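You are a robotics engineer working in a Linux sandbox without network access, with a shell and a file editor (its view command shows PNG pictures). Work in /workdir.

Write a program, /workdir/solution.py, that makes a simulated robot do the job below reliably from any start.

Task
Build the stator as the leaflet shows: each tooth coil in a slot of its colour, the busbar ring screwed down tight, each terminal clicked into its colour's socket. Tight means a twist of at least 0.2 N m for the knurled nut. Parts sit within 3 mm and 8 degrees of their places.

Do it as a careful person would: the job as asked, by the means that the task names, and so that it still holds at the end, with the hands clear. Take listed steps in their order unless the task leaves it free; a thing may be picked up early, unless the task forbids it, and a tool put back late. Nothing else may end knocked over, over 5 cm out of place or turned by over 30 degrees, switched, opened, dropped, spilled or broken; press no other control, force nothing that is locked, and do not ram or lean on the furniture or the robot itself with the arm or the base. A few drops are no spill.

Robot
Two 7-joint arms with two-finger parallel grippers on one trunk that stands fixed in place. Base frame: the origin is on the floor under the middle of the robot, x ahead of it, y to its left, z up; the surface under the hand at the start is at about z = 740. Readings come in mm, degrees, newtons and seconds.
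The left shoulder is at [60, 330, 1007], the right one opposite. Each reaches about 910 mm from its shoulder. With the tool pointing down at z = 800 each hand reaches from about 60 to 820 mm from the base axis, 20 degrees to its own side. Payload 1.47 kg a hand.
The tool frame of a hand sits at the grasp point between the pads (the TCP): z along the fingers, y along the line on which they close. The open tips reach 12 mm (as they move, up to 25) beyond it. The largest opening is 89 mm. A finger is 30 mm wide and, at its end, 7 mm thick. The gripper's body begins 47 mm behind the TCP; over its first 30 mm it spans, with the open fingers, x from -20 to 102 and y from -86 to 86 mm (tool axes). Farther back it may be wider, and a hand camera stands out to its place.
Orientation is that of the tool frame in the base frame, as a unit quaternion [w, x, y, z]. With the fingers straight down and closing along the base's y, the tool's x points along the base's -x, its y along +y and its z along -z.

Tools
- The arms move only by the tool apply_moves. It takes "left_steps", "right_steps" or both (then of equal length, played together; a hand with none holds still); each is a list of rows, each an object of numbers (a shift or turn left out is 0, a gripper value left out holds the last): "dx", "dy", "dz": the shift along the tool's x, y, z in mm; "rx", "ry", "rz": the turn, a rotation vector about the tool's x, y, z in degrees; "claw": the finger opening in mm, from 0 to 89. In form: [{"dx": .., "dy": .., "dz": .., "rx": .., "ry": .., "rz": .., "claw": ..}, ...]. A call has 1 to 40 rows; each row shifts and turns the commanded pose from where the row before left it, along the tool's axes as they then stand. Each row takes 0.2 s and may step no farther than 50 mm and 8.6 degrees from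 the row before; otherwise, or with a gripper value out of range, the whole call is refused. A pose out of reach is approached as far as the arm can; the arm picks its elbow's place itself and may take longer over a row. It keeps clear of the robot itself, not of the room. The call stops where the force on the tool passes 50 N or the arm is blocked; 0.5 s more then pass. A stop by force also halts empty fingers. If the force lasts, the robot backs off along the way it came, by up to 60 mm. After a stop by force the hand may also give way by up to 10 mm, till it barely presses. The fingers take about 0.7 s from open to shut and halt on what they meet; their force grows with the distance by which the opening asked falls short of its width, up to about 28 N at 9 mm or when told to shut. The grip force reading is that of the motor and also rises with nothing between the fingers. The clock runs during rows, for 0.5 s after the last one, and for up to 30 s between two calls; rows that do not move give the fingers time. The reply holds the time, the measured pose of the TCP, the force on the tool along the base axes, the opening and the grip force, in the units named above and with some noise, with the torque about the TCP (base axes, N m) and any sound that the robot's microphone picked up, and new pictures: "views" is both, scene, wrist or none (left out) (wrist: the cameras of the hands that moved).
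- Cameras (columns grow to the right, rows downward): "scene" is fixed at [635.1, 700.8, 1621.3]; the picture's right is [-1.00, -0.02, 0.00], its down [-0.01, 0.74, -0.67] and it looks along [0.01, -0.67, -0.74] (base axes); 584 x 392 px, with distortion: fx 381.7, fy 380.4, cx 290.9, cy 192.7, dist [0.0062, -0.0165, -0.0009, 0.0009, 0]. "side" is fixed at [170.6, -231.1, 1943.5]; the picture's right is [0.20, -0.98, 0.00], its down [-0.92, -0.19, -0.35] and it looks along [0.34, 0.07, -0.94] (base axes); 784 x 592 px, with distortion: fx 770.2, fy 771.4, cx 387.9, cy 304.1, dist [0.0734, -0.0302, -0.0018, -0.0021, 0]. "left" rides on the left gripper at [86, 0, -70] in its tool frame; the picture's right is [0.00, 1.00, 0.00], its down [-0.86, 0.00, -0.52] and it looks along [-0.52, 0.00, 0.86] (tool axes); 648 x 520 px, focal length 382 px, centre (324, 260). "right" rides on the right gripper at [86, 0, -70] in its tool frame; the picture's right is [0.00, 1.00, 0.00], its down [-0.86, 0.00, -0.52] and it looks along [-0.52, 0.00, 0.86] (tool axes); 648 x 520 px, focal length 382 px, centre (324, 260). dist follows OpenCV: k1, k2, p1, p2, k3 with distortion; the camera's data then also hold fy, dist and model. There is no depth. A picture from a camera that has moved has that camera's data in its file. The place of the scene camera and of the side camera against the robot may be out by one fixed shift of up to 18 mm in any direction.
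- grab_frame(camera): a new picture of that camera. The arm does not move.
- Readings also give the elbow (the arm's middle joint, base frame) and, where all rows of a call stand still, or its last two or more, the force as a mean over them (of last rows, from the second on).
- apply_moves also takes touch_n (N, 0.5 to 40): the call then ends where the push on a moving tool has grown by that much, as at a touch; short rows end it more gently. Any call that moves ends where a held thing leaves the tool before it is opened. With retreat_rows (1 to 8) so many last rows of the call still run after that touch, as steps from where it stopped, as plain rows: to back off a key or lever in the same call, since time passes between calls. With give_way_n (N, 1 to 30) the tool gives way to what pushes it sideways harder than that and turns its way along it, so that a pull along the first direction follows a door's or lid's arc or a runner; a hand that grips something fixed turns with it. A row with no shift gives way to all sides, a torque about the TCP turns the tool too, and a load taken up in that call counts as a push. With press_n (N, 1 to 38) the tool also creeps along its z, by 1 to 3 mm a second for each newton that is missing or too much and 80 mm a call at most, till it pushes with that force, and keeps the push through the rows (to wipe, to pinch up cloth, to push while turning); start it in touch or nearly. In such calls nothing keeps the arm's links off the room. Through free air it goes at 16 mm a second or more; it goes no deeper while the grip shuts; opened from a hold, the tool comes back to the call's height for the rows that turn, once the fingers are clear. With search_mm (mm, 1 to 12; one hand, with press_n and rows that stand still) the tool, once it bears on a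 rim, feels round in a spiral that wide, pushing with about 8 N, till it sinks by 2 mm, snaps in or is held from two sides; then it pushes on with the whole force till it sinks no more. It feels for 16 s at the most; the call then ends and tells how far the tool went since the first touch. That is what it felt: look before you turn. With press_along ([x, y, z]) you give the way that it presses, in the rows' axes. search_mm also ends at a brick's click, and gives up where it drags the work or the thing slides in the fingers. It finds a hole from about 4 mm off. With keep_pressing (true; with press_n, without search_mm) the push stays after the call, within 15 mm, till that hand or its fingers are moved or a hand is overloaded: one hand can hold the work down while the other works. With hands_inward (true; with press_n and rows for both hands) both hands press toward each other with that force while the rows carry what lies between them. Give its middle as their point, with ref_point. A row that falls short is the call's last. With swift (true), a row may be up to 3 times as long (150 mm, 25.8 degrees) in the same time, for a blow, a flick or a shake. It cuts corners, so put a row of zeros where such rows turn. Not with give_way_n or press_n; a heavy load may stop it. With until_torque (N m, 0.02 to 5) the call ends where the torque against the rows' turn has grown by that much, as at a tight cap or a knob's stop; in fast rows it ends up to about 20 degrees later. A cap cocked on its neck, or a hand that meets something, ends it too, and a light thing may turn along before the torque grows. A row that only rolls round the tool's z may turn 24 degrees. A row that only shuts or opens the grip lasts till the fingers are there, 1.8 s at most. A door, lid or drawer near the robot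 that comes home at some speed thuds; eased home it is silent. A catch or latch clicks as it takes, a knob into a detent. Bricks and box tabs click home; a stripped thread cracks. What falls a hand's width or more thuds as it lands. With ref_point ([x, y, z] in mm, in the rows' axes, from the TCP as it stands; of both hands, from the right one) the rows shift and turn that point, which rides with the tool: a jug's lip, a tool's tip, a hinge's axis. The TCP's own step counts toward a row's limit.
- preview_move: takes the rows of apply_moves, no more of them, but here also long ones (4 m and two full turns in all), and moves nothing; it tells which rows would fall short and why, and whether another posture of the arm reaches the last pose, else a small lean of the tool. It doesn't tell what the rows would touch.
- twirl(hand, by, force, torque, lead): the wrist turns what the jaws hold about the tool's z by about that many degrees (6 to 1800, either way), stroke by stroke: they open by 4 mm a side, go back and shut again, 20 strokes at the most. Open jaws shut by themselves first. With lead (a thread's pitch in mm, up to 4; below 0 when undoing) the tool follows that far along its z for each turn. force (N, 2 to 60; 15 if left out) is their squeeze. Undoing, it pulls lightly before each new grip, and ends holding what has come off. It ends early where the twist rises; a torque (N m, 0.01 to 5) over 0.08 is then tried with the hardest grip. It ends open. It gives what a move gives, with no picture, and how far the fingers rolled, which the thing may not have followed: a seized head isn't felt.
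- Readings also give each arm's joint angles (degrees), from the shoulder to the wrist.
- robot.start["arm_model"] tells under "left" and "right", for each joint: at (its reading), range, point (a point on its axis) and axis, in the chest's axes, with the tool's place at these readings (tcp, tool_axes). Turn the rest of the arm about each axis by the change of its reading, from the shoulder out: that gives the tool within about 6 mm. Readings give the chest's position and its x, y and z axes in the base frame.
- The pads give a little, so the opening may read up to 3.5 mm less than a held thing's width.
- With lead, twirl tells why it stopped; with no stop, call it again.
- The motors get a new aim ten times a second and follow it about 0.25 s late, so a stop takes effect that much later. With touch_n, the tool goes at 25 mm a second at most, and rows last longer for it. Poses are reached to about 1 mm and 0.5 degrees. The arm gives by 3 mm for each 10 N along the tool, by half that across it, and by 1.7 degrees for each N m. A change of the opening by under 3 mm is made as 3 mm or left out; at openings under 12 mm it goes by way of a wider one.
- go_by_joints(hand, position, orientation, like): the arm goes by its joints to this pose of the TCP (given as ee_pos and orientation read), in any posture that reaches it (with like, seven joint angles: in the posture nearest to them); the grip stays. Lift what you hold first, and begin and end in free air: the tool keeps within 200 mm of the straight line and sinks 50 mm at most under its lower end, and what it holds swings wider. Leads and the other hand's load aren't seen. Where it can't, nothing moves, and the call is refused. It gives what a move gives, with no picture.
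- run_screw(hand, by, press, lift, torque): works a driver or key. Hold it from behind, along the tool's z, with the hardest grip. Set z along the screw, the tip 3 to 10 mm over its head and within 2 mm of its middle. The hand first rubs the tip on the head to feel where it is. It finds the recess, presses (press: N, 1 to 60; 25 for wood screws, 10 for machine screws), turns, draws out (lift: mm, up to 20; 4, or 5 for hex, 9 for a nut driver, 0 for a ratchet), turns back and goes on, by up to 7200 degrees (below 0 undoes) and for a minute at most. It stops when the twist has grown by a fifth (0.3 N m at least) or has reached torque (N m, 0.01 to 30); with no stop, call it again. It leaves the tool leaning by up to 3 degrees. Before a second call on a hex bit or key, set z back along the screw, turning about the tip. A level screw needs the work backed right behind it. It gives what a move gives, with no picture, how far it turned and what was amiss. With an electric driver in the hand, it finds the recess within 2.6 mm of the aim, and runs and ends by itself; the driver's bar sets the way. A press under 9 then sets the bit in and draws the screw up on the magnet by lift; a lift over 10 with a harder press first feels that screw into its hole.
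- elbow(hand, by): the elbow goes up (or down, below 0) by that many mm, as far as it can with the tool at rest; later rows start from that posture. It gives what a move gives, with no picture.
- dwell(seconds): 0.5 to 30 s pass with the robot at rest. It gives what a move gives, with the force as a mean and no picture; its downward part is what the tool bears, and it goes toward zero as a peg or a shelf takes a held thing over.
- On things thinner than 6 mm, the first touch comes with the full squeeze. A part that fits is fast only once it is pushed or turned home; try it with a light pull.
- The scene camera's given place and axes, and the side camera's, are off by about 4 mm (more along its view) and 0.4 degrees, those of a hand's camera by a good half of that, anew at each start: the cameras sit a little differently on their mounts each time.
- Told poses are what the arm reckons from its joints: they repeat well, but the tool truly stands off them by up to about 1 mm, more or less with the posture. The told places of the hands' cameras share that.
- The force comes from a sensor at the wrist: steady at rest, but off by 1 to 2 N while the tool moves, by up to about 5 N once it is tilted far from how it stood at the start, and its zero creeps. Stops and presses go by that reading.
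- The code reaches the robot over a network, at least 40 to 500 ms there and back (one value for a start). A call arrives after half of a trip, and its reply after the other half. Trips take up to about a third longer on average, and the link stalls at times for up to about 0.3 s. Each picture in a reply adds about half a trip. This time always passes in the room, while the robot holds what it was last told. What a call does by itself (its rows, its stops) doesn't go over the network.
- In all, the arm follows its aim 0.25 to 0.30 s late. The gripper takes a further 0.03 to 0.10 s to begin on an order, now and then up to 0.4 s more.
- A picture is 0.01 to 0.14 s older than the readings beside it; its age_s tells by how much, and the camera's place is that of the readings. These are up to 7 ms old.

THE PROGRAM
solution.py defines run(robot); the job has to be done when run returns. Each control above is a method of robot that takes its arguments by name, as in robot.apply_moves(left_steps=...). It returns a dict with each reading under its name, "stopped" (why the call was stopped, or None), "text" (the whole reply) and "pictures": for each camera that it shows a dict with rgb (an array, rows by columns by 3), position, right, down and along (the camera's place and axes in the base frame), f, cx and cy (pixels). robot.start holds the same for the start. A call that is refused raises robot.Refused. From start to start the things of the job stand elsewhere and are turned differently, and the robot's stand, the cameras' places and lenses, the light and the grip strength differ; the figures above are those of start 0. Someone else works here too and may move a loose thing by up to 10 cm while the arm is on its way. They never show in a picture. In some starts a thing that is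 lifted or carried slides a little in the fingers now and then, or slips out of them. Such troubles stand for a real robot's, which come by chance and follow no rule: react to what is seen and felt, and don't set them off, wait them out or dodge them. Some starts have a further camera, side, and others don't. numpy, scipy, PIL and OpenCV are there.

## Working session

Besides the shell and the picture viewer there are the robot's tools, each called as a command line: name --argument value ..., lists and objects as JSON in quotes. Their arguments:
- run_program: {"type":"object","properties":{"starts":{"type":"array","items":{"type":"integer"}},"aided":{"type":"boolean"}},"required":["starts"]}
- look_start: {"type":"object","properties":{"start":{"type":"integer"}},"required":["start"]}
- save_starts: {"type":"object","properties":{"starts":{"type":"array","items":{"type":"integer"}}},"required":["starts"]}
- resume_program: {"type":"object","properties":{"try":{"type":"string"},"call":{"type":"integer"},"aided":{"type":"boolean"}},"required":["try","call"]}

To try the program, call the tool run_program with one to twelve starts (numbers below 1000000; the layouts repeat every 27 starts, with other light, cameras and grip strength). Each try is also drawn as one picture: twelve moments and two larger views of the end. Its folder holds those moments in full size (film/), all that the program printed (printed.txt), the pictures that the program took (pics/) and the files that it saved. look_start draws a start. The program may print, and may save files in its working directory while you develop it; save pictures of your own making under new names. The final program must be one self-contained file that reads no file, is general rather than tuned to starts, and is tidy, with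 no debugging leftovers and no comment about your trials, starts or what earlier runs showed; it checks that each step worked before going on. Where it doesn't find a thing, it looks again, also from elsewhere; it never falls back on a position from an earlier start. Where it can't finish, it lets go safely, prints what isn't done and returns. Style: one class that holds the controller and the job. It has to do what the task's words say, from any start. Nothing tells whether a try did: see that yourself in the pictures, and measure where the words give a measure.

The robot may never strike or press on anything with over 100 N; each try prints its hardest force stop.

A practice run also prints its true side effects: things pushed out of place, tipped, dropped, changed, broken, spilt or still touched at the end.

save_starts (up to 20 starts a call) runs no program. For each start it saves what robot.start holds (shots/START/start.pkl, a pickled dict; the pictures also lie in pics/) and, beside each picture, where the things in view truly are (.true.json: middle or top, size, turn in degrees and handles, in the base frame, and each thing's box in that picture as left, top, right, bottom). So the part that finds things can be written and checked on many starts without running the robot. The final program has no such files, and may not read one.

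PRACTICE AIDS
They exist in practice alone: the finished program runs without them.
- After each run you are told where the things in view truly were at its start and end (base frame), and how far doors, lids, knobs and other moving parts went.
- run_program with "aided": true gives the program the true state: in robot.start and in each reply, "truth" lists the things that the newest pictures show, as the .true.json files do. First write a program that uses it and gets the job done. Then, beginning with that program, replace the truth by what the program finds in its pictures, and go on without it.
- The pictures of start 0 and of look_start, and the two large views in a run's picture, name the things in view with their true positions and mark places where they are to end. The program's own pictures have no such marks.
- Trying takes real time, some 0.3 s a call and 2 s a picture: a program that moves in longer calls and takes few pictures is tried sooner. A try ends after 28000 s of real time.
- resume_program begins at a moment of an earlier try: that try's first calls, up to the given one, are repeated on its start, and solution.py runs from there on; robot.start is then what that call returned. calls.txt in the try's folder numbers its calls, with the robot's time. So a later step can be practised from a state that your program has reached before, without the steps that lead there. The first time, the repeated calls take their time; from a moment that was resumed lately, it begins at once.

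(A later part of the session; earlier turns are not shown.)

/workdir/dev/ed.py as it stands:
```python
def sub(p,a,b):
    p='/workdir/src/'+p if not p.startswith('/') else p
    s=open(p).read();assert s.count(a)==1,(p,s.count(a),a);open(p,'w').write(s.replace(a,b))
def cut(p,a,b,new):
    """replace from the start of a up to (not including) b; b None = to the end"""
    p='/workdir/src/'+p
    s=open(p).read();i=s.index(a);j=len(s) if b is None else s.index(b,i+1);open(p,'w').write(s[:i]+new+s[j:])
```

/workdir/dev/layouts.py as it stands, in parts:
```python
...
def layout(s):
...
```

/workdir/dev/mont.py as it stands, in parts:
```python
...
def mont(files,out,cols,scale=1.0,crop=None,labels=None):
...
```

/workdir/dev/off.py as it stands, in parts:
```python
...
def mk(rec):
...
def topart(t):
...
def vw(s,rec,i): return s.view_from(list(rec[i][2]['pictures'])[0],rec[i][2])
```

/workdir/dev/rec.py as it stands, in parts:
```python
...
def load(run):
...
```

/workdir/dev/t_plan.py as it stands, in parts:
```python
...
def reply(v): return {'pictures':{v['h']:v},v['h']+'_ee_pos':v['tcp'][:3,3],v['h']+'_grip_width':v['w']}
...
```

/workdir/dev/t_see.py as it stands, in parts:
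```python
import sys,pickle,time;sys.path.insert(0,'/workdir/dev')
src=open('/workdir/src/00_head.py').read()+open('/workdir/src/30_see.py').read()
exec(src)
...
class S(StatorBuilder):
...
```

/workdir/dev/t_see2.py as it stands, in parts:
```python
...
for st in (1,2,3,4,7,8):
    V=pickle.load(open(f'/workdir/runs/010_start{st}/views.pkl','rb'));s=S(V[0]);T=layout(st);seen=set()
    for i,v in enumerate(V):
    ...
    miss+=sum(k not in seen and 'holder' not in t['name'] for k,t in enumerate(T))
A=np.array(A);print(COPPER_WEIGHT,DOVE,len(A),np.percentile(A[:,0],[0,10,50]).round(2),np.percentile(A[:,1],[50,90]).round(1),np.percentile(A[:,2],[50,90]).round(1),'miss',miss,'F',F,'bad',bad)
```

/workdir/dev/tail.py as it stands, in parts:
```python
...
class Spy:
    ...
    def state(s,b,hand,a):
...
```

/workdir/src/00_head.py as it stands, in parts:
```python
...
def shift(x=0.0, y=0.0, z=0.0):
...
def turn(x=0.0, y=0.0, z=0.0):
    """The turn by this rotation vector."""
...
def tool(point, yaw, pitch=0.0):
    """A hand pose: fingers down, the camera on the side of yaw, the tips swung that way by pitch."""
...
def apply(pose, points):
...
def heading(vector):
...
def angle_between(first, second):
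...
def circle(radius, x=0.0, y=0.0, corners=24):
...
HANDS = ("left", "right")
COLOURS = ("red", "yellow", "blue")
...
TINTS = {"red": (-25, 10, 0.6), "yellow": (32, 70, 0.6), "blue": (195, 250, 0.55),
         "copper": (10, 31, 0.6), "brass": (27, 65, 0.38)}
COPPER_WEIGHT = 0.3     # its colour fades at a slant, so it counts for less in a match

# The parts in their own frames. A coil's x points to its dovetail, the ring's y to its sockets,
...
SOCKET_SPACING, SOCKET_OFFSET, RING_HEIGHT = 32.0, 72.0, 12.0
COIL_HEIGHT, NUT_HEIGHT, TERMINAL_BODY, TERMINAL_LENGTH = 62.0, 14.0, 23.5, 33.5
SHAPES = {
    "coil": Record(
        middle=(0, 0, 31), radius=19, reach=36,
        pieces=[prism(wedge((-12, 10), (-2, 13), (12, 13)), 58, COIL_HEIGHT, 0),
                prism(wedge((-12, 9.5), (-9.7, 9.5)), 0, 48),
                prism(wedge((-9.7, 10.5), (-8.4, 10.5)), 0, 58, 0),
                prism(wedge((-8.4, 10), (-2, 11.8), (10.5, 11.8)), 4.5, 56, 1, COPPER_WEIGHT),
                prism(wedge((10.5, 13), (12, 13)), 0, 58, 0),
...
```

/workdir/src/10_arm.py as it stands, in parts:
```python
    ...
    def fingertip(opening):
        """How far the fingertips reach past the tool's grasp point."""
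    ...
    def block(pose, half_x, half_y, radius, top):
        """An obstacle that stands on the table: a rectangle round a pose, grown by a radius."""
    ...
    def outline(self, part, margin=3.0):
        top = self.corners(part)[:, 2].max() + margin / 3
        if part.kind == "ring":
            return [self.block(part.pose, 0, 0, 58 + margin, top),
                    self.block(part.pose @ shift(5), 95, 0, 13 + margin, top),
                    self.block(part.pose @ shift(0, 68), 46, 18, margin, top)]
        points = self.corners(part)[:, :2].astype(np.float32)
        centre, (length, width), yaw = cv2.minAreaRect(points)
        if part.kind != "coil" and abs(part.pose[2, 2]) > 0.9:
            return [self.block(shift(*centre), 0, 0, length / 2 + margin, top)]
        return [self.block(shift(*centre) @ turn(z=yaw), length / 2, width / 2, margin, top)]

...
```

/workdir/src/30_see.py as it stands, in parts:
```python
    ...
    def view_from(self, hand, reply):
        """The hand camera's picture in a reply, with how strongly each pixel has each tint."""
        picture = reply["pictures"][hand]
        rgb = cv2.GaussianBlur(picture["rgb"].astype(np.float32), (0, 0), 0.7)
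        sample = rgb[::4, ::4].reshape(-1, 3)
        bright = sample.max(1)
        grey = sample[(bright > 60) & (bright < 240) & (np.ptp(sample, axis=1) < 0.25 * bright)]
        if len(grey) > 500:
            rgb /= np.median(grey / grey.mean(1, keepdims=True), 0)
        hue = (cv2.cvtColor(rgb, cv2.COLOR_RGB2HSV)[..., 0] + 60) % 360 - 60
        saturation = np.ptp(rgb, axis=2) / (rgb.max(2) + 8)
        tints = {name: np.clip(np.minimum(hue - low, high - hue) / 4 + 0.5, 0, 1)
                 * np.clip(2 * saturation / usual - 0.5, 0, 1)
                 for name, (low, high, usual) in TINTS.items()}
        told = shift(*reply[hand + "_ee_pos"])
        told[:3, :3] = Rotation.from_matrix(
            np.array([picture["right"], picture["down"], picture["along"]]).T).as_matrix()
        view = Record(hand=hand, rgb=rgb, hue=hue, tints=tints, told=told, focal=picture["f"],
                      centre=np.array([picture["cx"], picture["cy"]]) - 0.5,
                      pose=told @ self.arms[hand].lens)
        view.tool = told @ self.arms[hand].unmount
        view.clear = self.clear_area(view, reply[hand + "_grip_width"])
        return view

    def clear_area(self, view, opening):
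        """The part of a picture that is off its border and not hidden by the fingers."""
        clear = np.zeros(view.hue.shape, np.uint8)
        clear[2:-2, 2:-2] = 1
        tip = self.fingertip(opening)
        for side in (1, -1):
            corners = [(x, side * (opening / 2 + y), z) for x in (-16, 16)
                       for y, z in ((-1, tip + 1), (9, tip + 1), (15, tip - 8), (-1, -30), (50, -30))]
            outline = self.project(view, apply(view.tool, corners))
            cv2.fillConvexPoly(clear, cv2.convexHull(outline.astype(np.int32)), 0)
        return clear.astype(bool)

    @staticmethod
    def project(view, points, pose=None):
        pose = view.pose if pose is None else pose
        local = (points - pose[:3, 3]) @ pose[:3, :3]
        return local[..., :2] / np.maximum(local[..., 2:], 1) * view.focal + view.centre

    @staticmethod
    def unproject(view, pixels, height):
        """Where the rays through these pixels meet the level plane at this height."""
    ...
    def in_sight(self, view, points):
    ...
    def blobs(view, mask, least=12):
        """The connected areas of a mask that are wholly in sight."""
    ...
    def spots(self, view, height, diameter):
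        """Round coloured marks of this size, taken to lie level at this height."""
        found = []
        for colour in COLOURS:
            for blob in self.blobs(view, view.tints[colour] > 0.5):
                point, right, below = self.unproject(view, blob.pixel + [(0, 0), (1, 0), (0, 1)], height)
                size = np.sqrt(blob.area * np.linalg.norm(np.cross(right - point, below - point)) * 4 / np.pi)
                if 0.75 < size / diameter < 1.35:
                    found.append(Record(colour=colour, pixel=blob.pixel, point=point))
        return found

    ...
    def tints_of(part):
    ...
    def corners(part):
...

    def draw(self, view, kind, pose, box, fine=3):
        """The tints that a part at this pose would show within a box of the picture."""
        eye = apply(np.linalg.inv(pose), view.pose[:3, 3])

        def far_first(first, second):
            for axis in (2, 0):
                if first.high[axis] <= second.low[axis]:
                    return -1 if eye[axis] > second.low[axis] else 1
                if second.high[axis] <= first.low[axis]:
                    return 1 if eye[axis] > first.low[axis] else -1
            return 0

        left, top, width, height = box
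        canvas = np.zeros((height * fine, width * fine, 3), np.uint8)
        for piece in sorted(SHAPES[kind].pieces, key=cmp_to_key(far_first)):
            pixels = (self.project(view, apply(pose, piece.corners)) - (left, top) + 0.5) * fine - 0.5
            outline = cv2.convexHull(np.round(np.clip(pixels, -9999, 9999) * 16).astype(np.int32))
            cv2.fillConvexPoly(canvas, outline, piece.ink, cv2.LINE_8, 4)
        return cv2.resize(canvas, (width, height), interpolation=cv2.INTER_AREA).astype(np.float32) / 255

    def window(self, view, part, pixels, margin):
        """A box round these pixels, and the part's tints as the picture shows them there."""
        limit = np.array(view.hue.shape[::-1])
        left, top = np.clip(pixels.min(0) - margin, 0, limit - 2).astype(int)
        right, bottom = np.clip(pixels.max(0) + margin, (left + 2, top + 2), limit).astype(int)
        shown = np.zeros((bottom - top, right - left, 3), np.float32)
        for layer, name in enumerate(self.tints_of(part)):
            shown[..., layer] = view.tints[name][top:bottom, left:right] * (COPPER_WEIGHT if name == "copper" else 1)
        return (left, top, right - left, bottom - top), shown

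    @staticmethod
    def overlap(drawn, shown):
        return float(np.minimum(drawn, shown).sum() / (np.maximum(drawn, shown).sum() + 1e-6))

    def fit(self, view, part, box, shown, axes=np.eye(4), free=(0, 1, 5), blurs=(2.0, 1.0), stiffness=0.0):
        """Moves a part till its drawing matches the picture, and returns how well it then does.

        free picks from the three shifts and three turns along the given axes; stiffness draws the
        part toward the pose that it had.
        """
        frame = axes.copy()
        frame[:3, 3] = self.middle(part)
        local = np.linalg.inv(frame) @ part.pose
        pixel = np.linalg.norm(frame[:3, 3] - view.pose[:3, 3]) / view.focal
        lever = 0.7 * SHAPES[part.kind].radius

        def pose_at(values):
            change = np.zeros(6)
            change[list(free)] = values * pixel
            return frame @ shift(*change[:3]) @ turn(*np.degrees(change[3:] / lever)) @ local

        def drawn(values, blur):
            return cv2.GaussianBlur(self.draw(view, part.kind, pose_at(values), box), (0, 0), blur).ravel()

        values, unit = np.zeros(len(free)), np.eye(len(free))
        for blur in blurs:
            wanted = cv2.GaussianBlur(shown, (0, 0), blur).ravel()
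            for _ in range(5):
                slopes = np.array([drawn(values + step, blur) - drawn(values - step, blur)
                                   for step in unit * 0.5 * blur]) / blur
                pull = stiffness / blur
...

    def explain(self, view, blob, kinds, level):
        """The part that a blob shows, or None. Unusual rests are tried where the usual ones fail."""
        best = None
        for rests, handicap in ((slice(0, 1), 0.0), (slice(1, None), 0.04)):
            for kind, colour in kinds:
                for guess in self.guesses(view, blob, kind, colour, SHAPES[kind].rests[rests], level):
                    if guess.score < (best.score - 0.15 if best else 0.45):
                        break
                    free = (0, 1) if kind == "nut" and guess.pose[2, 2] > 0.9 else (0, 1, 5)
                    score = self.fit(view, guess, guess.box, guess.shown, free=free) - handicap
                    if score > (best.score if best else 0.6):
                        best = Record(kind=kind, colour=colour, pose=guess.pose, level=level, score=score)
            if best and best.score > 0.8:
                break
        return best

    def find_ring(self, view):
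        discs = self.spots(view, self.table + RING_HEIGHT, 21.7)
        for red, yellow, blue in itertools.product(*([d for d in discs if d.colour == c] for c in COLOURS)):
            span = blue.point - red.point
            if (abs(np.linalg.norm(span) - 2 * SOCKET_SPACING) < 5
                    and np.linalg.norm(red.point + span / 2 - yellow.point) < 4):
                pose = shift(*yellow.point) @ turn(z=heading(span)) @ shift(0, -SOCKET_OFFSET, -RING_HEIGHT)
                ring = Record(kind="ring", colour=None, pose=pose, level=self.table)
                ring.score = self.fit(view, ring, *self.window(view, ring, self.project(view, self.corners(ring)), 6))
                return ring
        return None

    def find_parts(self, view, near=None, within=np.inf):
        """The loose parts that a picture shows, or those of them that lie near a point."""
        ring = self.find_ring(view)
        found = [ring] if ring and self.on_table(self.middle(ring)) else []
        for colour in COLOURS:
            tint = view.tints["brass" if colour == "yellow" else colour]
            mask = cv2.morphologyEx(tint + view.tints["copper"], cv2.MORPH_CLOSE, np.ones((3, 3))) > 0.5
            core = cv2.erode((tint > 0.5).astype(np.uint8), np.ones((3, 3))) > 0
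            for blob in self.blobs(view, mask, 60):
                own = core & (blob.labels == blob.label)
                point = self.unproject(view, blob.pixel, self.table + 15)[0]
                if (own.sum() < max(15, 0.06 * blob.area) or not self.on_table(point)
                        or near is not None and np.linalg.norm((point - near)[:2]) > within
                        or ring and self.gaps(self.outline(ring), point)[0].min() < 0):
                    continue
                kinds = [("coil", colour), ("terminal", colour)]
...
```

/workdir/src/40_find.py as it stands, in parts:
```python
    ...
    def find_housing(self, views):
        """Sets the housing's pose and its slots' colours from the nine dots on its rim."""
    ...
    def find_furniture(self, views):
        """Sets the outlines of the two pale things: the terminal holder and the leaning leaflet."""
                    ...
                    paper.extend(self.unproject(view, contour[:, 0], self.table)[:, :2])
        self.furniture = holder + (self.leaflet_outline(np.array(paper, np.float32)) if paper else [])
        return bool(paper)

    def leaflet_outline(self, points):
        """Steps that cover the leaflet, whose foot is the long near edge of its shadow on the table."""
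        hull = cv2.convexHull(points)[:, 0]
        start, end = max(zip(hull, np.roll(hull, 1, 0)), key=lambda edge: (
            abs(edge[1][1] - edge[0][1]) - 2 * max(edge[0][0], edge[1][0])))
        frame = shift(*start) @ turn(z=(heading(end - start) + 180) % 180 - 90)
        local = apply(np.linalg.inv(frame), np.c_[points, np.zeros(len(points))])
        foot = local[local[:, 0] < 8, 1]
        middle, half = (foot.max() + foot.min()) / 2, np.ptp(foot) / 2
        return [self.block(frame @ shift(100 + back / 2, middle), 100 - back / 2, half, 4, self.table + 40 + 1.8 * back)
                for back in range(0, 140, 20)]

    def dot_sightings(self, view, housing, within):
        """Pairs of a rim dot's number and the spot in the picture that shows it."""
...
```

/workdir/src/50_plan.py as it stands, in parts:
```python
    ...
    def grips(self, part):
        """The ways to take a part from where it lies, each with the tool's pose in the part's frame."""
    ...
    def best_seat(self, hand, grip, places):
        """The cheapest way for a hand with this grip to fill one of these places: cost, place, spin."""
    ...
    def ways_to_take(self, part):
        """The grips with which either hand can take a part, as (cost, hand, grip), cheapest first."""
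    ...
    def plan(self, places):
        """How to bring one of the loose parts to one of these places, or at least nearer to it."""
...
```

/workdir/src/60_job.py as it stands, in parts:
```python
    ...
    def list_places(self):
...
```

```bash
cd /workdir && python3 - <<'EOF'
import sys;sys.path.insert(0,'dev')
from ed import *
sub('00_head.py','COPPER_WEIGHT = 0.3     # its colour fades at a slant, so it counts for less in a match\n','')
s=open('src/00_head.py').read().replace(', 1, COPPER_WEIGHT)',', 1)');open('src/00_head.py','w').write(s)
cut('30_see.py','    def draw(','    def explain(','''    def window(self, view, part, pixels, margin):
        """A box round these pixels, with the part's tints as they show there and each one's weight.
        Copper fades at a slant, so it counts for less where little of it shows."""
        limit = np.array(view.hue.shape[::-1])
        left, top = np.clip(pixels.min(0) - margin, 0, limit - 2).astype(int)
        right, bottom = np.clip(pixels.max(0) + margin, (left + 2, top + 2), limit).astype(int)
        area = np.s_[top:bottom, left:right]
        shown, weight = np.zeros((2, bottom - top, right - left, 3), np.float32)
        for layer, name in enumerate(self.tints_of(part)):
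            shown[..., layer], weight[..., layer] = view.tints[name][area], view.clear[area]
            if name == "copper":
                weight[..., layer] *= np.clip(2 * shown[..., layer].sum() / (shown.sum() + 1e-6), 0.3, 0.8)
        return Record(view=view, area=area, corner=np.array([left, top]), shown=shown * weight, weight=weight)

    def draw(self, window, kind, pose, fine=3):
        """The tints that a part at this pose would show in a window."""
        eye = apply(np.linalg.inv(pose), window.view.pose[:3, 3])

        def far_first(first, second):
            for axis in (2, 0):
                if first.high[axis] <= second.low[axis]:
                    return -1 if eye[axis] > second.low[axis] else 1
                if second.high[axis] <= first.low[axis]:
                    return 1 if eye[axis] > first.low[axis] else -1
            return 0

        height, width, _ = window.shown.shape
        canvas = np.zeros((height * fine, width * fine, 3), np.uint8)
        for piece in sorted(SHAPES[kind].pieces, key=cmp_to_key(far_first)):
            pixels = (self.project(window.view, apply(pose, piece.corners)) - window.corner + 0.5) * fine - 0.5
            outline = cv2.convexHull(np.round(np.clip(pixels, -9999, 9999) * 16).astype(np.int32))
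            cv2.fillConvexPoly(canvas, outline, piece.ink, cv2.LINE_8, 4)
        return cv2.resize(canvas, (width, height), interpolation=cv2.INTER_AREA) * window.weight / 255

    def match(self, window, kind, pose):
        """The share of the drawn and the shown tints that agree."""
        drawn = self.draw(window, kind, pose)
        return float(np.minimum(drawn, window.shown).sum() / (np.maximum(drawn, window.shown).sum() + 1e-6))

    def fit(self, window, part, free=(0, 1, 5), axes=np.eye(4)):
        """Moves a part till its drawing matches the picture, and returns how well it then does.
        free picks from the three shifts and the three turns along the given axes."""
        frame = axes.copy()
        frame[:3, 3] = self.middle(part)
        local = np.linalg.inv(frame) @ part.pose
        pixel = np.linalg.norm(frame[:3, 3] - window.view.pose[:3, 3]) / window.view.focal
        lever = 0.7 * SHAPES[part.kind].radius

        def pose_at(values):
            change = np.zeros(6)
            change[list(free)] = values * pixel
            return frame @ shift(*change[:3]) @ turn(*np.degrees(change[3:] / lever)) @ local

        def drawn(values, blur):
            return cv2.GaussianBlur(self.draw(window, part.kind, pose_at(values)), (0, 0), blur).ravel()

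        values, unit = np.zeros(len(free)), np.eye(len(free))
        for blur in (2.0, 1.0):
            wanted = cv2.GaussianBlur(window.shown, (0, 0), blur).ravel()
            for _ in range(5):
                slopes = np.array([drawn(values + step, blur) - drawn(values - step, blur)
                                   for step in unit * 0.5 * blur]) / blur
                step = np.linalg.solve(slopes @ slopes.T + 0.02 * unit, slopes @ (wanted - drawn(values, blur)))
                values += np.clip(step, -2 * blur, 2 * blur)
                if np.abs(step).max() < 0.1 * blur:
                    break
        part.pose = pose_at(values)
        return self.match(window, part.kind, part.pose)

    def guesses(self, view, blob, kind, colour, rests, level):
        """The part in each of these rests and turned every way, laid over a blob: the best few."""
        left, top, width, height = blob.box
        window = self.window(view, Record(kind=kind, colour=colour),
                             np.array([(left, top), (left + width, top + height)]), 6 + max(width, height) // 4)
        own = blob.labels[window.area] == blob.label
        window.shown *= cv2.dilate(own.astype(np.uint8), np.ones((5, 5)))[..., None]

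        def centre_of(layers):
            moments = cv2.moments(layers.sum(2))
            return np.array([moments["m10"], moments["m01"]]) / (moments["m00"] + 1e-6) + window.corner

        found, pixel = [], centre_of(window.shown)
        for rest in rests:
            middle = apply(rest, SHAPES[kind].middle)
            point = self.unproject(view, pixel, level + middle[2])[0]
            for yaw in [0] if self.is_round(kind, rest) else range(0, 360, 30):
                pose = shift(*point) @ turn(z=yaw) @ shift(*-middle) @ rest
                drawn = self.draw(window, kind, pose, 1)
                if 0.5 < drawn.sum() / (window.shown.sum() + 1e-6) < 2.3:
                    pose = shift(*(point - self.unproject(view, centre_of(drawn), point[2])[0])) @ pose
                    found.append(Record(kind=kind, colour=colour, pose=pose, window=window,
                                        score=self.match(window, kind, pose)))
        distinct = []
        for guess in sorted(found, key=lambda guess: -guess.score):
            if all(angle_between(guess.pose, other.pose) > 45 for other in distinct):
                distinct.append(guess)
        return distinct[:4]

''')
sub('30_see.py','''                    free = (0, 1) if kind == "nut" and guess.pose[2, 2] > 0.9 else (0, 1, 5)
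                    score = self.fit(view, guess, guess.box, guess.shown, free=free) - handicap
''','''                    free = (0, 1) if self.is_round(kind, guess.pose) else (0, 1, 5)
                    score = self.fit(guess.window, guess, free) - handicap
''')
sub('30_see.py','''    @staticmethod
    def middle(part):''','''    @staticmethod
    def is_round(kind, pose):
        """Whether the part looks alike from all sides as it stands."""
        return kind in ("nut", "terminal") and abs(pose[2, 2]) > 0.9

    @staticmethod
    def middle(part):''')
sub('10_arm.py','if part.kind != "coil" and abs(part.pose[2, 2]) > 0.9:','if self.is_round(part.kind, part.pose):')
cut('30_see.py','    def find_ring(','    def find_parts(','''    def find_ring(self, view, level):
        """The ring, from two or three of its socket discs and the copper bars beside them, or None."""
        bars = np.vstack([np.c_[circle(radius), np.full(24, RING_HEIGHT)] for radius in range(38, 56, 2)])
        for first, second in itertools.combinations(self.spots(view, level + RING_HEIGHT, 21.7), 2):
            places = [(COLOURS.index(disc.colour) - 1) * SOCKET_SPACING for disc in (first, second)]
            span = second.point - first.point
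            if first.colour == second.colour or abs(np.linalg.norm(span) / (places[1] - places[0]) - 1) > 0.09:
                continue
            pose = shift(*first.point) @ turn(z=heading(span)) @ shift(-places[0], -SOCKET_OFFSET, -RING_HEIGHT)
            points = apply(pose, bars)
            columns, rows = np.round(self.project(view, points[self.in_sight(view, points)])).astype(int).T
            if len(rows) < 40 or view.tints["copper"][rows, columns].mean() > 0.08:
                ring = Record(kind="ring", colour=None, pose=pose, level=level)
                ring.score = self.fit(self.window(view, ring, self.project(view, self.corners(ring)), 6), ring)
                if ring.score > 0.6 and (len(rows) >= 40 or ring.score > 0.85):
                    return ring
        return None

''')
sub('30_see.py','ring = self.find_ring(view)','ring = self.find_ring(view, self.table)')
EOF
cat > dev/t_close.py <<'EOF'
exec(open('/workdir/dev/off.py').read())
def states(run):
    f=open(f'/workdir/runs/{run}/state.pkl','rb');o=[]
    while True:
        try:o.append(pickle.load(f))
        except EOFError: return o
def restored(rec,st):
    s=mk(rec);s.__dict__.update(st['d']);return s
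def names(run): return {int(l.split()[0]):l.split()[3] for l in open(f'/workdir/runs/{run}/log.txt') if l[0].isdigit()}
CEN={'coil':(2.9,0,31),'ring':(5,13.4,6),'nut':(0,0,7),'terminal':(0,0,16.75)}
if __name__=='__main__':
  E={}
  for run in sys.argv[1:]:
    rec=load(run);S=states(run);s=restored(rec,S[0]);N=names(run)
    for i,n in N.items():
        if n.endswith('pick>snap'):
            v=vw(s,rec,i);T=[t for t in rec[i][2]['truth'] if 'holder' not in t['name']]
            t=min(T,key=lambda t:np.linalg.norm(t['centre'][:2]-v.tool[:2,3]))
            P=[p for p in s.find_parts(v,np.array(t['centre']),60) if p.kind in t['name'] and (p.colour or '') in t['name'] and np.linalg.norm(apply(p.pose,CEN[p.kind])-t['centre'])<15]
            if not P: print('MISS',run,i,t['name'],t['centre']);continue
            p=P[0];e=apply(p.pose,CEN[p.kind])-t['centre'];e=apply(turn(z=-heading(v.tool[:3,0])),e)
            dy=0 if p.kind=='nut' else (heading(p.pose[:3,2 if p.kind=='terminal' else 0])-t['yaw']+180)%360-180
            if abs(dy)>4 or np.abs(e[:2]).max()>2.3: print('BAD',run,i,t['name'],e.round(1),round(dy),round(p.score,2),t['tilt'])
            else: E.setdefault(p.kind,[]).append((*e[:2],dy,p.score))
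  for k,e in E.items(): e=np.array(e);print(k,len(e),'mean',e.mean(0).round(2),'sd',e.std(0).round(2),'min',e[:,3].min().round(2))
EOF
python3 dev/t_close.py 013_start{1,3,12,13,5,6} & python3 - <<'EOF'
import re
s=open('/workdir/dev/t_see2.py').read().replace('COPPER_WEIGHT,DOVE,','');open('/workdir/dev/t_see2.py','w').write(s)
EOF
python3 dev/t_see2.py; wait
```

```text
MISS 013_start3 350 knurled nut [404.0, 318.0, 747.0]
BAD 013_start3 430 blue terminal [ 0.4 -0.5 -0.5] -90 0.95 90
BAD 013_start3 477 yellow terminal [ 0.   0.2 -0.5] -90 0.95 90
BAD 013_start3 515 red terminal [ 0.6 -0.7 -0.5] 90 0.96 90
BAD 013_start12 368 blue terminal [0.3 0.5 0.1] 89 0.94 90
BAD 013_start12 406 yellow terminal [ 0.8 -0.4  0.1] -90 0.94 90
MISS 013_start13 160 yellow tooth coil [669.0, 247.0, 771.0]
MISS 013_start13 269 busbar ring [772.0, -428.0, 746.0]
MISS 013_start13 292 busbar ring [772.0, -428.0, 746.0]
MISS 013_start13 314 busbar ring [772.0, -428.0, 746.0]
MISS 013_start13 336 busbar ring [772.0, -428.0, 746.0]
MISS 013_start13 358 busbar ring [772.0, -428.0, 746.0]
MISS 013_start13 380 busbar ring [772.0, -428.0, 746.0]
MISS 013_start5 252 busbar ring [699.0, -441.0, 746.0]
BAD 013_start5 406 blue terminal [ 0.4 -0.4  0.2] 90 0.94 90
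BAD 013_start5 455 yellow terminal [-0.1 -0.3  0.2] 90 0.94 90
coil 57 mean [ 0.27 -0.06  0.12  0.88] sd [0.75 0.52 0.45 0.03] min 0.79
ring 9 mean [-0.11 -0.19  0.44  0.93] sd [0.3  0.15 0.18 0.01] min 0.91
nut 8 mean [-0.99  0.09  0.    0.93] sd [0.25 0.44 0.   0.01] min 0.92
terminal 9 mean [ 0.21 -0.1   0.02  0.93] sd [0.5  0.42 0.3  0.02] min 0.9
237 [0.71 0.81 0.87] [3.3 6.1] [0.5 2.7] miss 0 F [('terminal', 0.88), ('terminal', 0.67), ('terminal', 0.69), ('terminal', 0.68), ('terminal', 0.71), ('terminal', 0.72), ('terminal', 0.74), ('terminal', 0.73)] bad [('c', 0.84, 93), ('c', 0.89, -90), ('c', 0.87, 92), ('c', 0.84, -92), ('c', 0.81, 95), ('c', 0.86, -91), ('c', 0.82, 88)]
```

```bash
cd /workdir && cat > /tmp/a.py <<'EOF'
exec(open('/workdir/dev/t_close.py').read().split("if __name__")[0])
from mont import mont
ims=[]
def show(w,kind,pose):
    d=s.draw(w,kind,pose);o=[np.clip(w.view.rgb[w.area][...,::-1],0,255).astype(np.uint8),(w.shown[...,::-1]*255).astype(np.uint8),(np.clip(0.5+(d-w.shown)[...,::-1]/2,0,1)*255).astype(np.uint8)]
    k=190/max(d.shape[:2]);return [cv2.resize(x,None,fx=k,fy=k) for x in o]
for run,i,kind,col,c,yaw in (('013_start13',160,'coil','yellow',(669,247),21),('013_start5',342,'nut',None,(569,99),0),('013_start13',269,'ring',None,(772,-428),-47),('013_start5',252,'ring',None,(699,-441),93)):
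    rec=load(run);s=restored(rec,states(run)[0]);v=vw(s,rec,i)
    p=topart(dict(name=(col or '')+' '+kind,centre=c,yaw=yaw));w=s.window(v,p,s.project(v,s.corners(p)),10)
    print(run,i,[ (t['centre'],t['yaw']) for t in rec[i][2]['truth'] if kind in t['name'] and (col or '') in t['name']],s.fit(w,p,(0,1) if kind=='nut' else (0,1,5)),[(d.colour,d.point.round()) for d in s.spots(v,752,21.7)]);ims+=show(w,kind,p.pose)
    if kind=='coil': print([(p.kind,p.colour,s.middle(p).round(),p.score) for p in s.find_parts(v)],np.median(v.hue[w.area][w.shown[...,0]>0.5]))
mont(ims,'/tmp/m.png',6,1)
EOF
python3 /tmp/a.py
```

```text
013_start13 160 [([587.0, -34.0, 785.0], 160.0), ([665.0, -20.0, 785.0], 40.0), ([669.0, 247.0, 771.0], 21.0)] 0.8547889590263367 []
[('nut', None, array([731., 326., 747.]), 0.8993766903877258), ('coil', 'blue', array([663., 322., 771.]), 0.6762615442276001)] 47.402603
013_start5 342 [([580.0, -10.0, 835.0], -173.0), ([569.0, 99.0, 747.0], -27.0)] 0.9385183453559875 [('yellow', array([571., 100., 752.]))]
013_start13 269 [([772.0, -428.0, 746.0], -47.0)] 0.8890863060951233 [('yellow', array([ 813., -385.,  752.]))]
013_start5 252 [([699.0, -441.0, 746.0], 93.0)] 0.8858712315559387 []
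```

View /tmp/m.png

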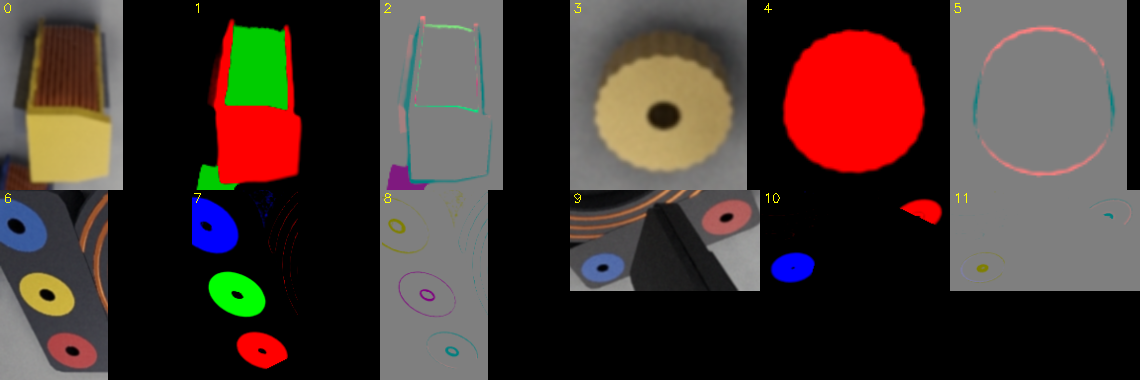

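```bash
cd /workdir && cat > /tmp/a.py <<'EOF'
exec(open('/workdir/dev/t_close.py').read().split("if __name__")[0])
from mont import mont
ims=[]
for run,i in (('013_start3',350),('013_start12',269),('013_start12',380)):
    rec=load(run);s=restored(rec,states(run)[0]);v=vw(s,rec,i);op=rec[i][2][v.hand+'_grip_width'];tip=s.fingertip(op)
    im=np.clip(v.rgb[...,::-1]**0.6*9.2,0,255).astype(np.uint8).copy()
    for side in (1,-1):
        for half,prof in ((16,((-1,1),(8,1),(14,-8),(-1,-38),(14,-38))),(17,((5,-34),(22,-34),(5,-62),(45,-62)))):
            c=[(x,side*(op/2+y),tip+z) for x in(-half,half) for y,z in prof]
            cv2.polylines(im,[cv2.convexHull(s.project(v,apply(v.tool,c)).astype(np.int32))],True,(0,255,0),1)
    ims.append(im[260:])
mont(ims,'/tmp/m.png',2,1)
EOF
python3 /tmp/a.py
```

```text
(no output)
```

View /tmp/m.png

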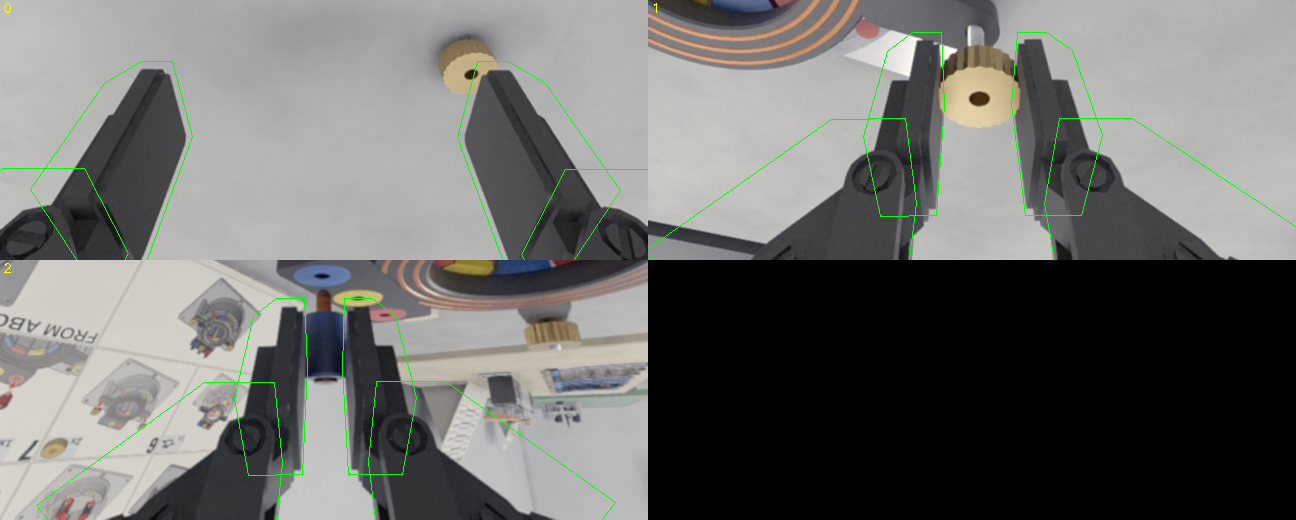

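```bash
cd /workdir && python3 - <<'EOF'
import sys;sys.path.insert(0,'dev')
from ed import *
cut('30_see.py','        tip = self.fingertip(opening)\n','        return clear.astype(bool)','''        for side, profile in itertools.product((1, -1), (((-1, 1), (8, 1), (14, -8), (14, -38), (-1, -38)),
                                                         ((5, -38), (20, -38), (40, -65), (5, -65)))):
            corners = [(x, side * (opening / 2 + y), self.fingertip(opening) + z) for x in (-16, 16) for y, z in profile]
            outline = self.project(view, apply(view.tool, corners))
            cv2.fillConvexPoly(clear, cv2.convexHull(outline.astype(np.int32)), 0)
''')
sub('30_see.py','''        view.clear = self.clear_area(view, reply[hand + "_grip_width"])
        return view
''','''        view.clear = self.clear_area(view, reply[hand + "_grip_width"])
        view.cores = [cv2.erode((tints[name] > 0.5).astype(np.uint8), np.ones((3, 3))) for name in BODY_TINTS]
        view.owner = np.argmin([cv2.distanceTransform(1 - core, cv2.DIST_L2, 3) for core in view.cores], 0)
        view.coloured = sum(tints.values()) > 0.5
        return view
''')
sub('00_head.py','''"brass": (27, 65, 0.38)}
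''','''"brass": (27, 65, 0.38)}
BODY_TINTS = ("red", "brass", "blue")   # brass takes in yellow
''')
cut('30_see.py','        for colour in COLOURS:\n            tint = view.tints["brass"','                point = self.unproject(view, blob.pixel, self.table + 15)','''        for index, colour in enumerate(COLOURS):
            tint = view.tints[BODY_TINTS[index]] + view.tints["copper"] * (view.owner == index)
            for blob in self.blobs(view, cv2.morphologyEx(tint, cv2.MORPH_CLOSE, np.ones((3, 3))) > 0.5, 60):
                own = (view.cores[index] > 0) & (blob.labels == blob.label)
''')
sub('30_see.py','''        own = blob.labels[window.area] == blob.label
        window.shown *= cv2.dilate(own.astype(np.uint8), np.ones((5, 5)))[..., None]
''','''        own = cv2.dilate((blob.labels[window.area] == blob.label).astype(np.uint8), np.ones((5, 5)))
        window.shown *= own[..., None]
        window.weight[view.coloured[window.area] & (own == 0)] = 0
''')
sub('30_see.py','''            if best and best.score > 0.8:
                break
        return best
''','''            if best and best.score > 0.8:
                break
        if best and best.kind == "nut" and self.is_round("nut", best.pose):
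            best.pose = shift(*self.hole_offset(view, best)) @ best.pose
        return best

    def hole_offset(self, view, nut):
        """From the middle of a level nut's face to the dark hole that the picture shows in it."""
        face = apply(nut.pose, np.c_[circle(8), np.full(24, NUT_HEIGHT)])
        mask = cv2.fillConvexPoly(np.zeros(view.hue.shape, np.uint8), self.project(view, face).astype(np.int32), 1)
        rows, columns = np.nonzero(mask & view.clear)
        level = view.rgb[rows, columns, 0]
        darkness = np.clip(2 - 3 * level / np.percentile(level, 60), 0, 1) if len(level) else level
        if darkness.sum() < 5:
            return np.zeros(3)
        pixel = darkness @ np.c_[columns, rows] / darkness.sum()
        return self.unproject(view, pixel, face[:, 2].mean())[0] - face.mean(0)
''')
EOF
python3 dev/t_close.py 013_start{1,3,12,13,5,6} | grep -v "terminal \[" & python3 dev/t_see2.py; wait
cat > /tmp/a.py <<'EOF'
exec(open('/workdir/dev/t_plan.py').read().split("if __name__")[0])
from mont import mont
ims=[];lab=[]
for st in (2,7,19,22,25):
    s=mk(st);V=pickle.load(open(f'/workdir/runs/010_start{st}/views.pkl','rb'))
    for k in (3,7):
        view=s.view_from(V[k]['h'],reply(V[k]))
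        level = view.rgb.mean(2);warmth = (view.rgb[..., 0] - view.rgb[..., 2]) / (level + 1)
        pale = (level > 1.08 * np.median(level[view.clear])) & (warmth > 0.035) & (warmth < 0.3)
        im=np.clip(view.rgb[...,::-1],0,255).astype(np.uint8).copy();im[pale,0]//=2;ims.append(im[:330]);lab.append(f'{st} {k}')
mont(ims,'/tmp/m.png',4,0.5,None,lab)
EOF
python3 /tmp/a.py
```

```text
MISS 013_start3 350 knurled nut [404.0, 318.0, 747.0]
MISS 013_start5 252 busbar ring [699.0, -441.0, 746.0]
coil 58 mean [ 0.25 -0.05  0.09  0.88] sd [0.76 0.52 0.49 0.03] min 0.79
ring 15 mean [0.41 0.1  0.27 0.91] sd [0.68 0.38 0.25 0.02] min 0.89
nut 8 mean [0.23 0.09 0.   0.93] sd [0.35 0.46 0.   0.01] min 0.92
terminal 9 mean [ 0.2  -0.1   0.05  0.93] sd [0.5  0.42 0.27 0.02] min 0.9
240 [0.71 0.81 0.87] [3.3 6.1] [0.5 2.6] miss 0 F [('terminal', 0.88), ('terminal', 0.67), ('terminal', 0.69), ('terminal', 0.68), ('terminal', 0.72), ('terminal', 0.72), ('terminal', 0.74), ('terminal', 0.73)] bad [('c', 0.84, 93), ('c', 0.89, -90), ('c', 0.87, 92), ('c', 0.84, -92), ('c', 0.86, -91), ('c', 0.82, 88)]
```

View /tmp/m.png

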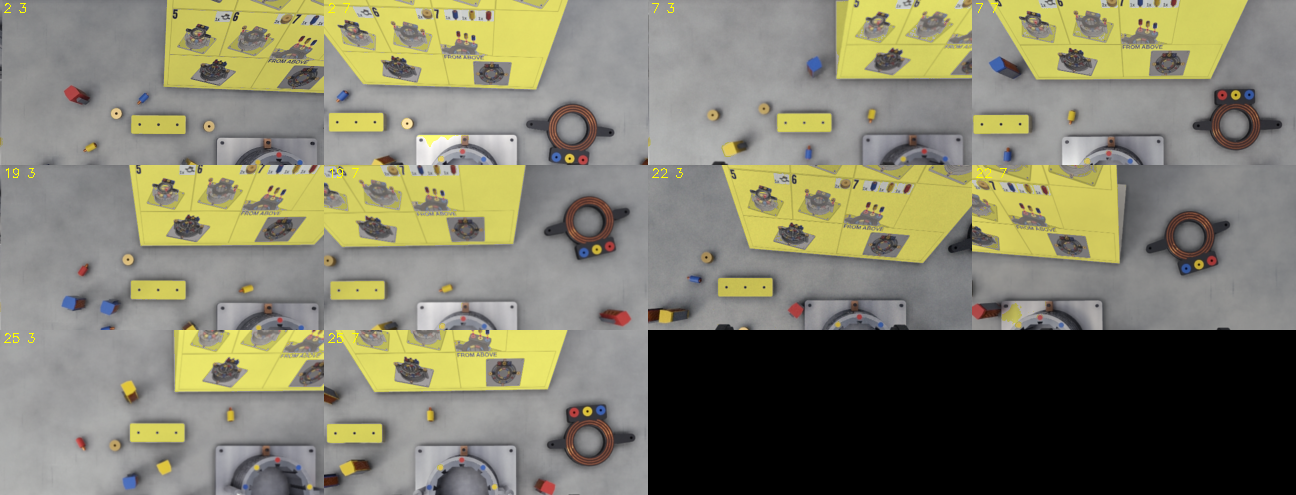

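```bash
cd /workdir && python3 - <<'EOF'
import sys;sys.path.insert(0,'dev')
from ed import *
cut('40_find.py','    def leaflet_outline(','    def dot_sightings(','''    def leaflet_outline(self, points):
        """Steps that cover the leaflet, whose foot is the straight near edge of these points."""
        def foot(yaw):
            local = points @ turn(z=yaw)[:2, :2]
            return local[local[:, 0] < np.percentile(local[:, 0], 0.5) + 9]

        yaw = max(np.arange(-25, 25, 0.5), key=lambda yaw: len(foot(yaw)) - 20 * foot(yaw)[:, 0].std())
        edge = foot(yaw)
        frame = turn(z=yaw) @ shift(np.percentile(edge[:, 0], 20), (edge[:, 1].min() + edge[:, 1].max()) / 2)
        return [self.block(frame @ shift(100 + back / 2), 100 - back / 2, np.ptp(edge[:, 1]) / 2, 4,
                           self.table + 40 + 1.8 * back) for back in range(0, 140, 20)]

''')
sub('40_find.py','np.array(paper, np.float32)','np.array(paper)')
EOF
cat > /tmp/a.py <<'EOF'
exec(open('/workdir/dev/t_plan.py').read().split("if __name__")[0])
for st in (1,2,3,4,7,8,12,13,19,21,22,25):
    s=mk(st);V=pickle.load(open(f'/workdir/runs/010_start{st}/views.pkl','rb'))
    views=[s.view_from(v['h'],reply(v)) for v in V]
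    s.find_housing(views),s.find_furniture(views);f=s.furniture[-7]
    print(st,(np.array(f[:2])-s.housing[:2,3]).round(),round(np.degrees(f[2]),1),round(f[4]),len(s.furniture),end=' | ')
    if st in(4,21,8):
        s.housing=shift(*(s.housing[:2,3]/10).round()*10,740);s.parts=[p for p in map(topart,layout(st)) if p and p.kind=='terminal'];s.list_places()
        for p in s.places[:12]: p.filled=True
        print()
        for pl in s.places[12:]:
            part=[p for p in s.parts if p.colour==pl.colour][0];W=s.ways_to_take(part)
            g=[g for g in s.grips(part) if g.fits]
            print('   ',pl.colour,s.housing[:2,3],s.middle(part).round(),len(W),[(h,np.round(s.best_seat(h,x,[pl])[::2],1)) for h in HANDS for x in g],s.plan([pl]) is not None)
            pl.filled=True
EOF
python3 /tmp/a.py
```

```text
1 [334.   0.] 0.0 217 8 | 2 [325.  39.] -1.5 214 8 | 3 [339.  -4.] 0.5 214 8 | 4 [334.   0.] 0.0 215 8 | 
    blue [580. 100.] [759. 487. 748.] 10 [('left', array([  1.3, 210. ])), ('right', array([  1.1, 180. ]))] True
    yellow [580. 100.] [367. 428. 748.] 25 [('left', array([ 1.2, 30. ])), ('right', array([  1.3, 300. ]))] True
    red [580. 100.] [721.  58. 748.] 0 [('left', array([1., 0.])), ('right', array([  1.4, 285. ]))] False
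7 [346. -28.] 0.0 219 8 | 8 [336.   0.] -0.5 218 8 | 
    blue [580.  -0.] [780. -25. 748.] 1 [('left', array([  1.3, 225. ])), ('right', array([  1., 180.]))] True
    yellow [580.  -0.] [615. 331. 748.] 24 [('left', array([ 1.3, 15. ])), ('right', array([  1.3, 315. ]))] True
    red [580.  -0.] [783. 293. 748.] 6 [('left', array([1., 0.])), ('right', array([  1.3, 315. ]))] True
12 [341.   3.] -0.5 214 8 | 13 [339.   2.] 0.5 214 8 | 19 [344.  93.] 0.5 218 8 | 21 [338.  -3.] 0.0 216 8 | 
    blue [580. 100.] [742. 199. 748.] 12 [('left', array([  1.3, 210. ])), ('right', array([  1.1, 180. ]))] True
    yellow [580. 100.] [720. 489. 748.] 17 [('left', array([ 1.2, 30. ])), ('right', array([  1.3, 300. ]))] True
    red [580. 100.] [724. 102. 748.] 0 [('left', array([1., 0.])), ('right', array([  1.4, 285. ]))] False
22 [312.  32.] -5.0 216 8 | 25 [341.  11.] 1.0 216 8 | 
```

```bash
cd /workdir && cat > /tmp/a.py <<'EOF'
exec(open('/workdir/dev/t_close.py').read().split("if __name__")[0])
from mont import mont
ims=[]
def show(w,kind,pose):
    d=s.draw(w,kind,pose);o=[np.clip(w.view.rgb[w.area][...,::-1],0,255).astype(np.uint8),(w.shown[...,::-1]*255).astype(np.uint8),(np.clip(0.5+(d-w.shown)[...,::-1]/2,0,1)*255).astype(np.uint8)]
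    k=150/max(d.shape[:2]);return [cv2.resize(x,None,fx=k,fy=k) for x in o]
for run in ('013_start3','013_start12','013_start5'):
    rec=load(run)
    for st in states(run):
        s=restored(rec,st);h=st['hand'];L=s.arms[h].load;v=vw(s,rec,st['n'])
        p=Record(kind=L.kind,colour=L.colour,pose=v.tool@np.linalg.inv(L.grip));P0=p.pose
        w=s.window(v,p,s.project(v,s.corners(p)),14);m0=s.match(w,p.kind,p.pose)
        if p.kind=='terminal': ims+=show(w,p.kind,p.pose)
        if p.kind=='nut': print(run,'nut hole',(v.tool[:3,:3].T@s.hole_offset(v,p)).round(1))
        sc=s.fit(w,p,(0,1,5)) if p.kind=='ring' else s.fit(w,p,(0,2,4) if p.kind=='terminal' else (2,),v.tool if p.kind=='terminal' else np.eye(4))
        k={'terminal':(0,0,33)}.get(p.kind,SHAPES[p.kind].middle)
        t=min(rec[st['n']][2]['truth'],key=lambda t:np.linalg.norm(t['centre']-s.middle(p)))
        print(run[4:],p.kind,L.colour,round(m0,2),round(sc,2),(apply(p.pose,k)-apply(P0,k)).round(1),round(angle_between(p.pose,P0),1),'true',(t['centre']-apply(P0,CEN[p.kind])).round(1),t['tilt']) if p.kind!='coil' or run=='013_start3' else 0
mont(ims,'/tmp/m.png',9,1)
EOF
python3 /tmp/a.py
```

```text
start3 coil red 0.74 0.74 [ 0.   0.  -0.5] 0.0 true [-0.4 -0.4  0.2] 0
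start3 coil red 0.58 0.73 [ 0.   0.  -5.3] 0.0 true [-0.8 -0.2 -5.2] 0
start3 coil red 0.79 0.8 [ 0.   0.  -0.6] 0.0 true [ 0.5  0.1 -0. ] 0
start3 coil yellow 0.63 0.65 [0.  0.  0.8] 0.0 true [-0.5 -0.1  0.4] 0
start3 coil yellow 0.75 0.79 [ 0.   0.  -1.4] 0.0 true [ 0.3 -1.3 -0.7] 0
start3 coil yellow 0.84 0.85 [ 0.   0.  -0.7] 0.0 true [-0.6 -0.3 -0.2] 0
start3 coil blue 0.8 0.82 [ 0.   0.  -0.9] 0.0 true [ 0.2  0.1 -0.2] 0
start3 coil blue 0.58 0.6 [ 0.   0.  -0.9] 0.0 true [0.  0.4 0.1] 0
start3 coil blue 0.51 0.62 [ 0.   0.  -3.8] 0.0 true [ 1.   0.4 -3.2] 1
start3 ring None 0.89 0.93 [-0.6  0.2  0. ] 0.1 true [-0.  -0.7 -0.2] 0
013_start3 nut hole [1.1 0.1 0. ]
start3 nut None 0.89 0.89 [0. 0. 0.] 0.0 true [ 1.7 -0.1 -0.2] 1
013_start3 nut hole [ 1.4  0.2 -0. ]
start3 nut None 0.89 0.9 [ 0.   0.  -0.2] 0.0 true [ 1.  -1.2 -0.9] 1
start3 terminal blue 0.66 0.68 [ 3.6  6.2 -2.5] 2.6 true [-0.1 -0.  -0.5] 0
start3 terminal yellow 0.74 0.75 [ 1.1 -0.6 -0.4] 3.5 true [ 1.1 -0.6  1. ] 1
start3 terminal red 0.7 0.72 [0.  7.1 0.7] 11.4 true [-0.7  0.2 -0.3] 2
start12 ring None 0.87 0.94 [-0.8 -0.1  0. ] 0.3 true [-1.  -0.5 -0.4] 0
013_start12 nut hole [ 1.3 -0.2 -0. ]
start12 nut None 0.86 0.86 [ 0.   0.  -0.1] 0.0 true [ 1.3  0.  -0.4] 0
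013_start12 nut hole [ 2.2  0.1 -0.5]
start12 nut None 0.81 0.81 [ 0.  0. -0.] 0.0 true [ 1.2  0.2 -1.2] 1
start12 terminal blue 0.66 0.69 [ 2.9  4.9 -1.6] 5.7 true [ 0.7  0.3 -0.5] 2
start12 terminal yellow 0.72 0.75 [-0.9 -3.3 -1.8] 4.5 true [ 0.3  0.8 -0.3] 1
start12 terminal red 0.61 0.65 [ -0.1 -19.1  -2. ] 13.3 true [ 0.5 -7.1 -0.8] 25
start5 ring None 0.86 0.92 [-0.8  0.8  0. ] 0.3 true [-1.4 -0.2 -1.6] 0
013_start5 nut hole [ 1.7 -0.   0. ]
start5 nut None 0.88 0.88 [ 0.   0.  -0.3] 0.0 true [ 1.2 -0.5 -1.3] 0
013_start5 nut hole [ 2.8 -0.  -0. ]
start5 nut None 0.88 0.89 [ 0.   0.  -1.6] 0.0 true [ 0.3 -0.3 -1.1] 0
start5 terminal blue 0.64 0.67 [-0.   7.2 -1.6] 3.3 true [0.  0.4 1.2] 2
start5 terminal yellow 0.73 0.76 [ 0.9 -3.5 -1.8] 4.0 true [0.4 0.3 0.6] 0
start5 terminal red 0.62 0.64 [-0.   4.3 -0.1] 13.0 true [ 0.3  0.5 -0.2] 1
```

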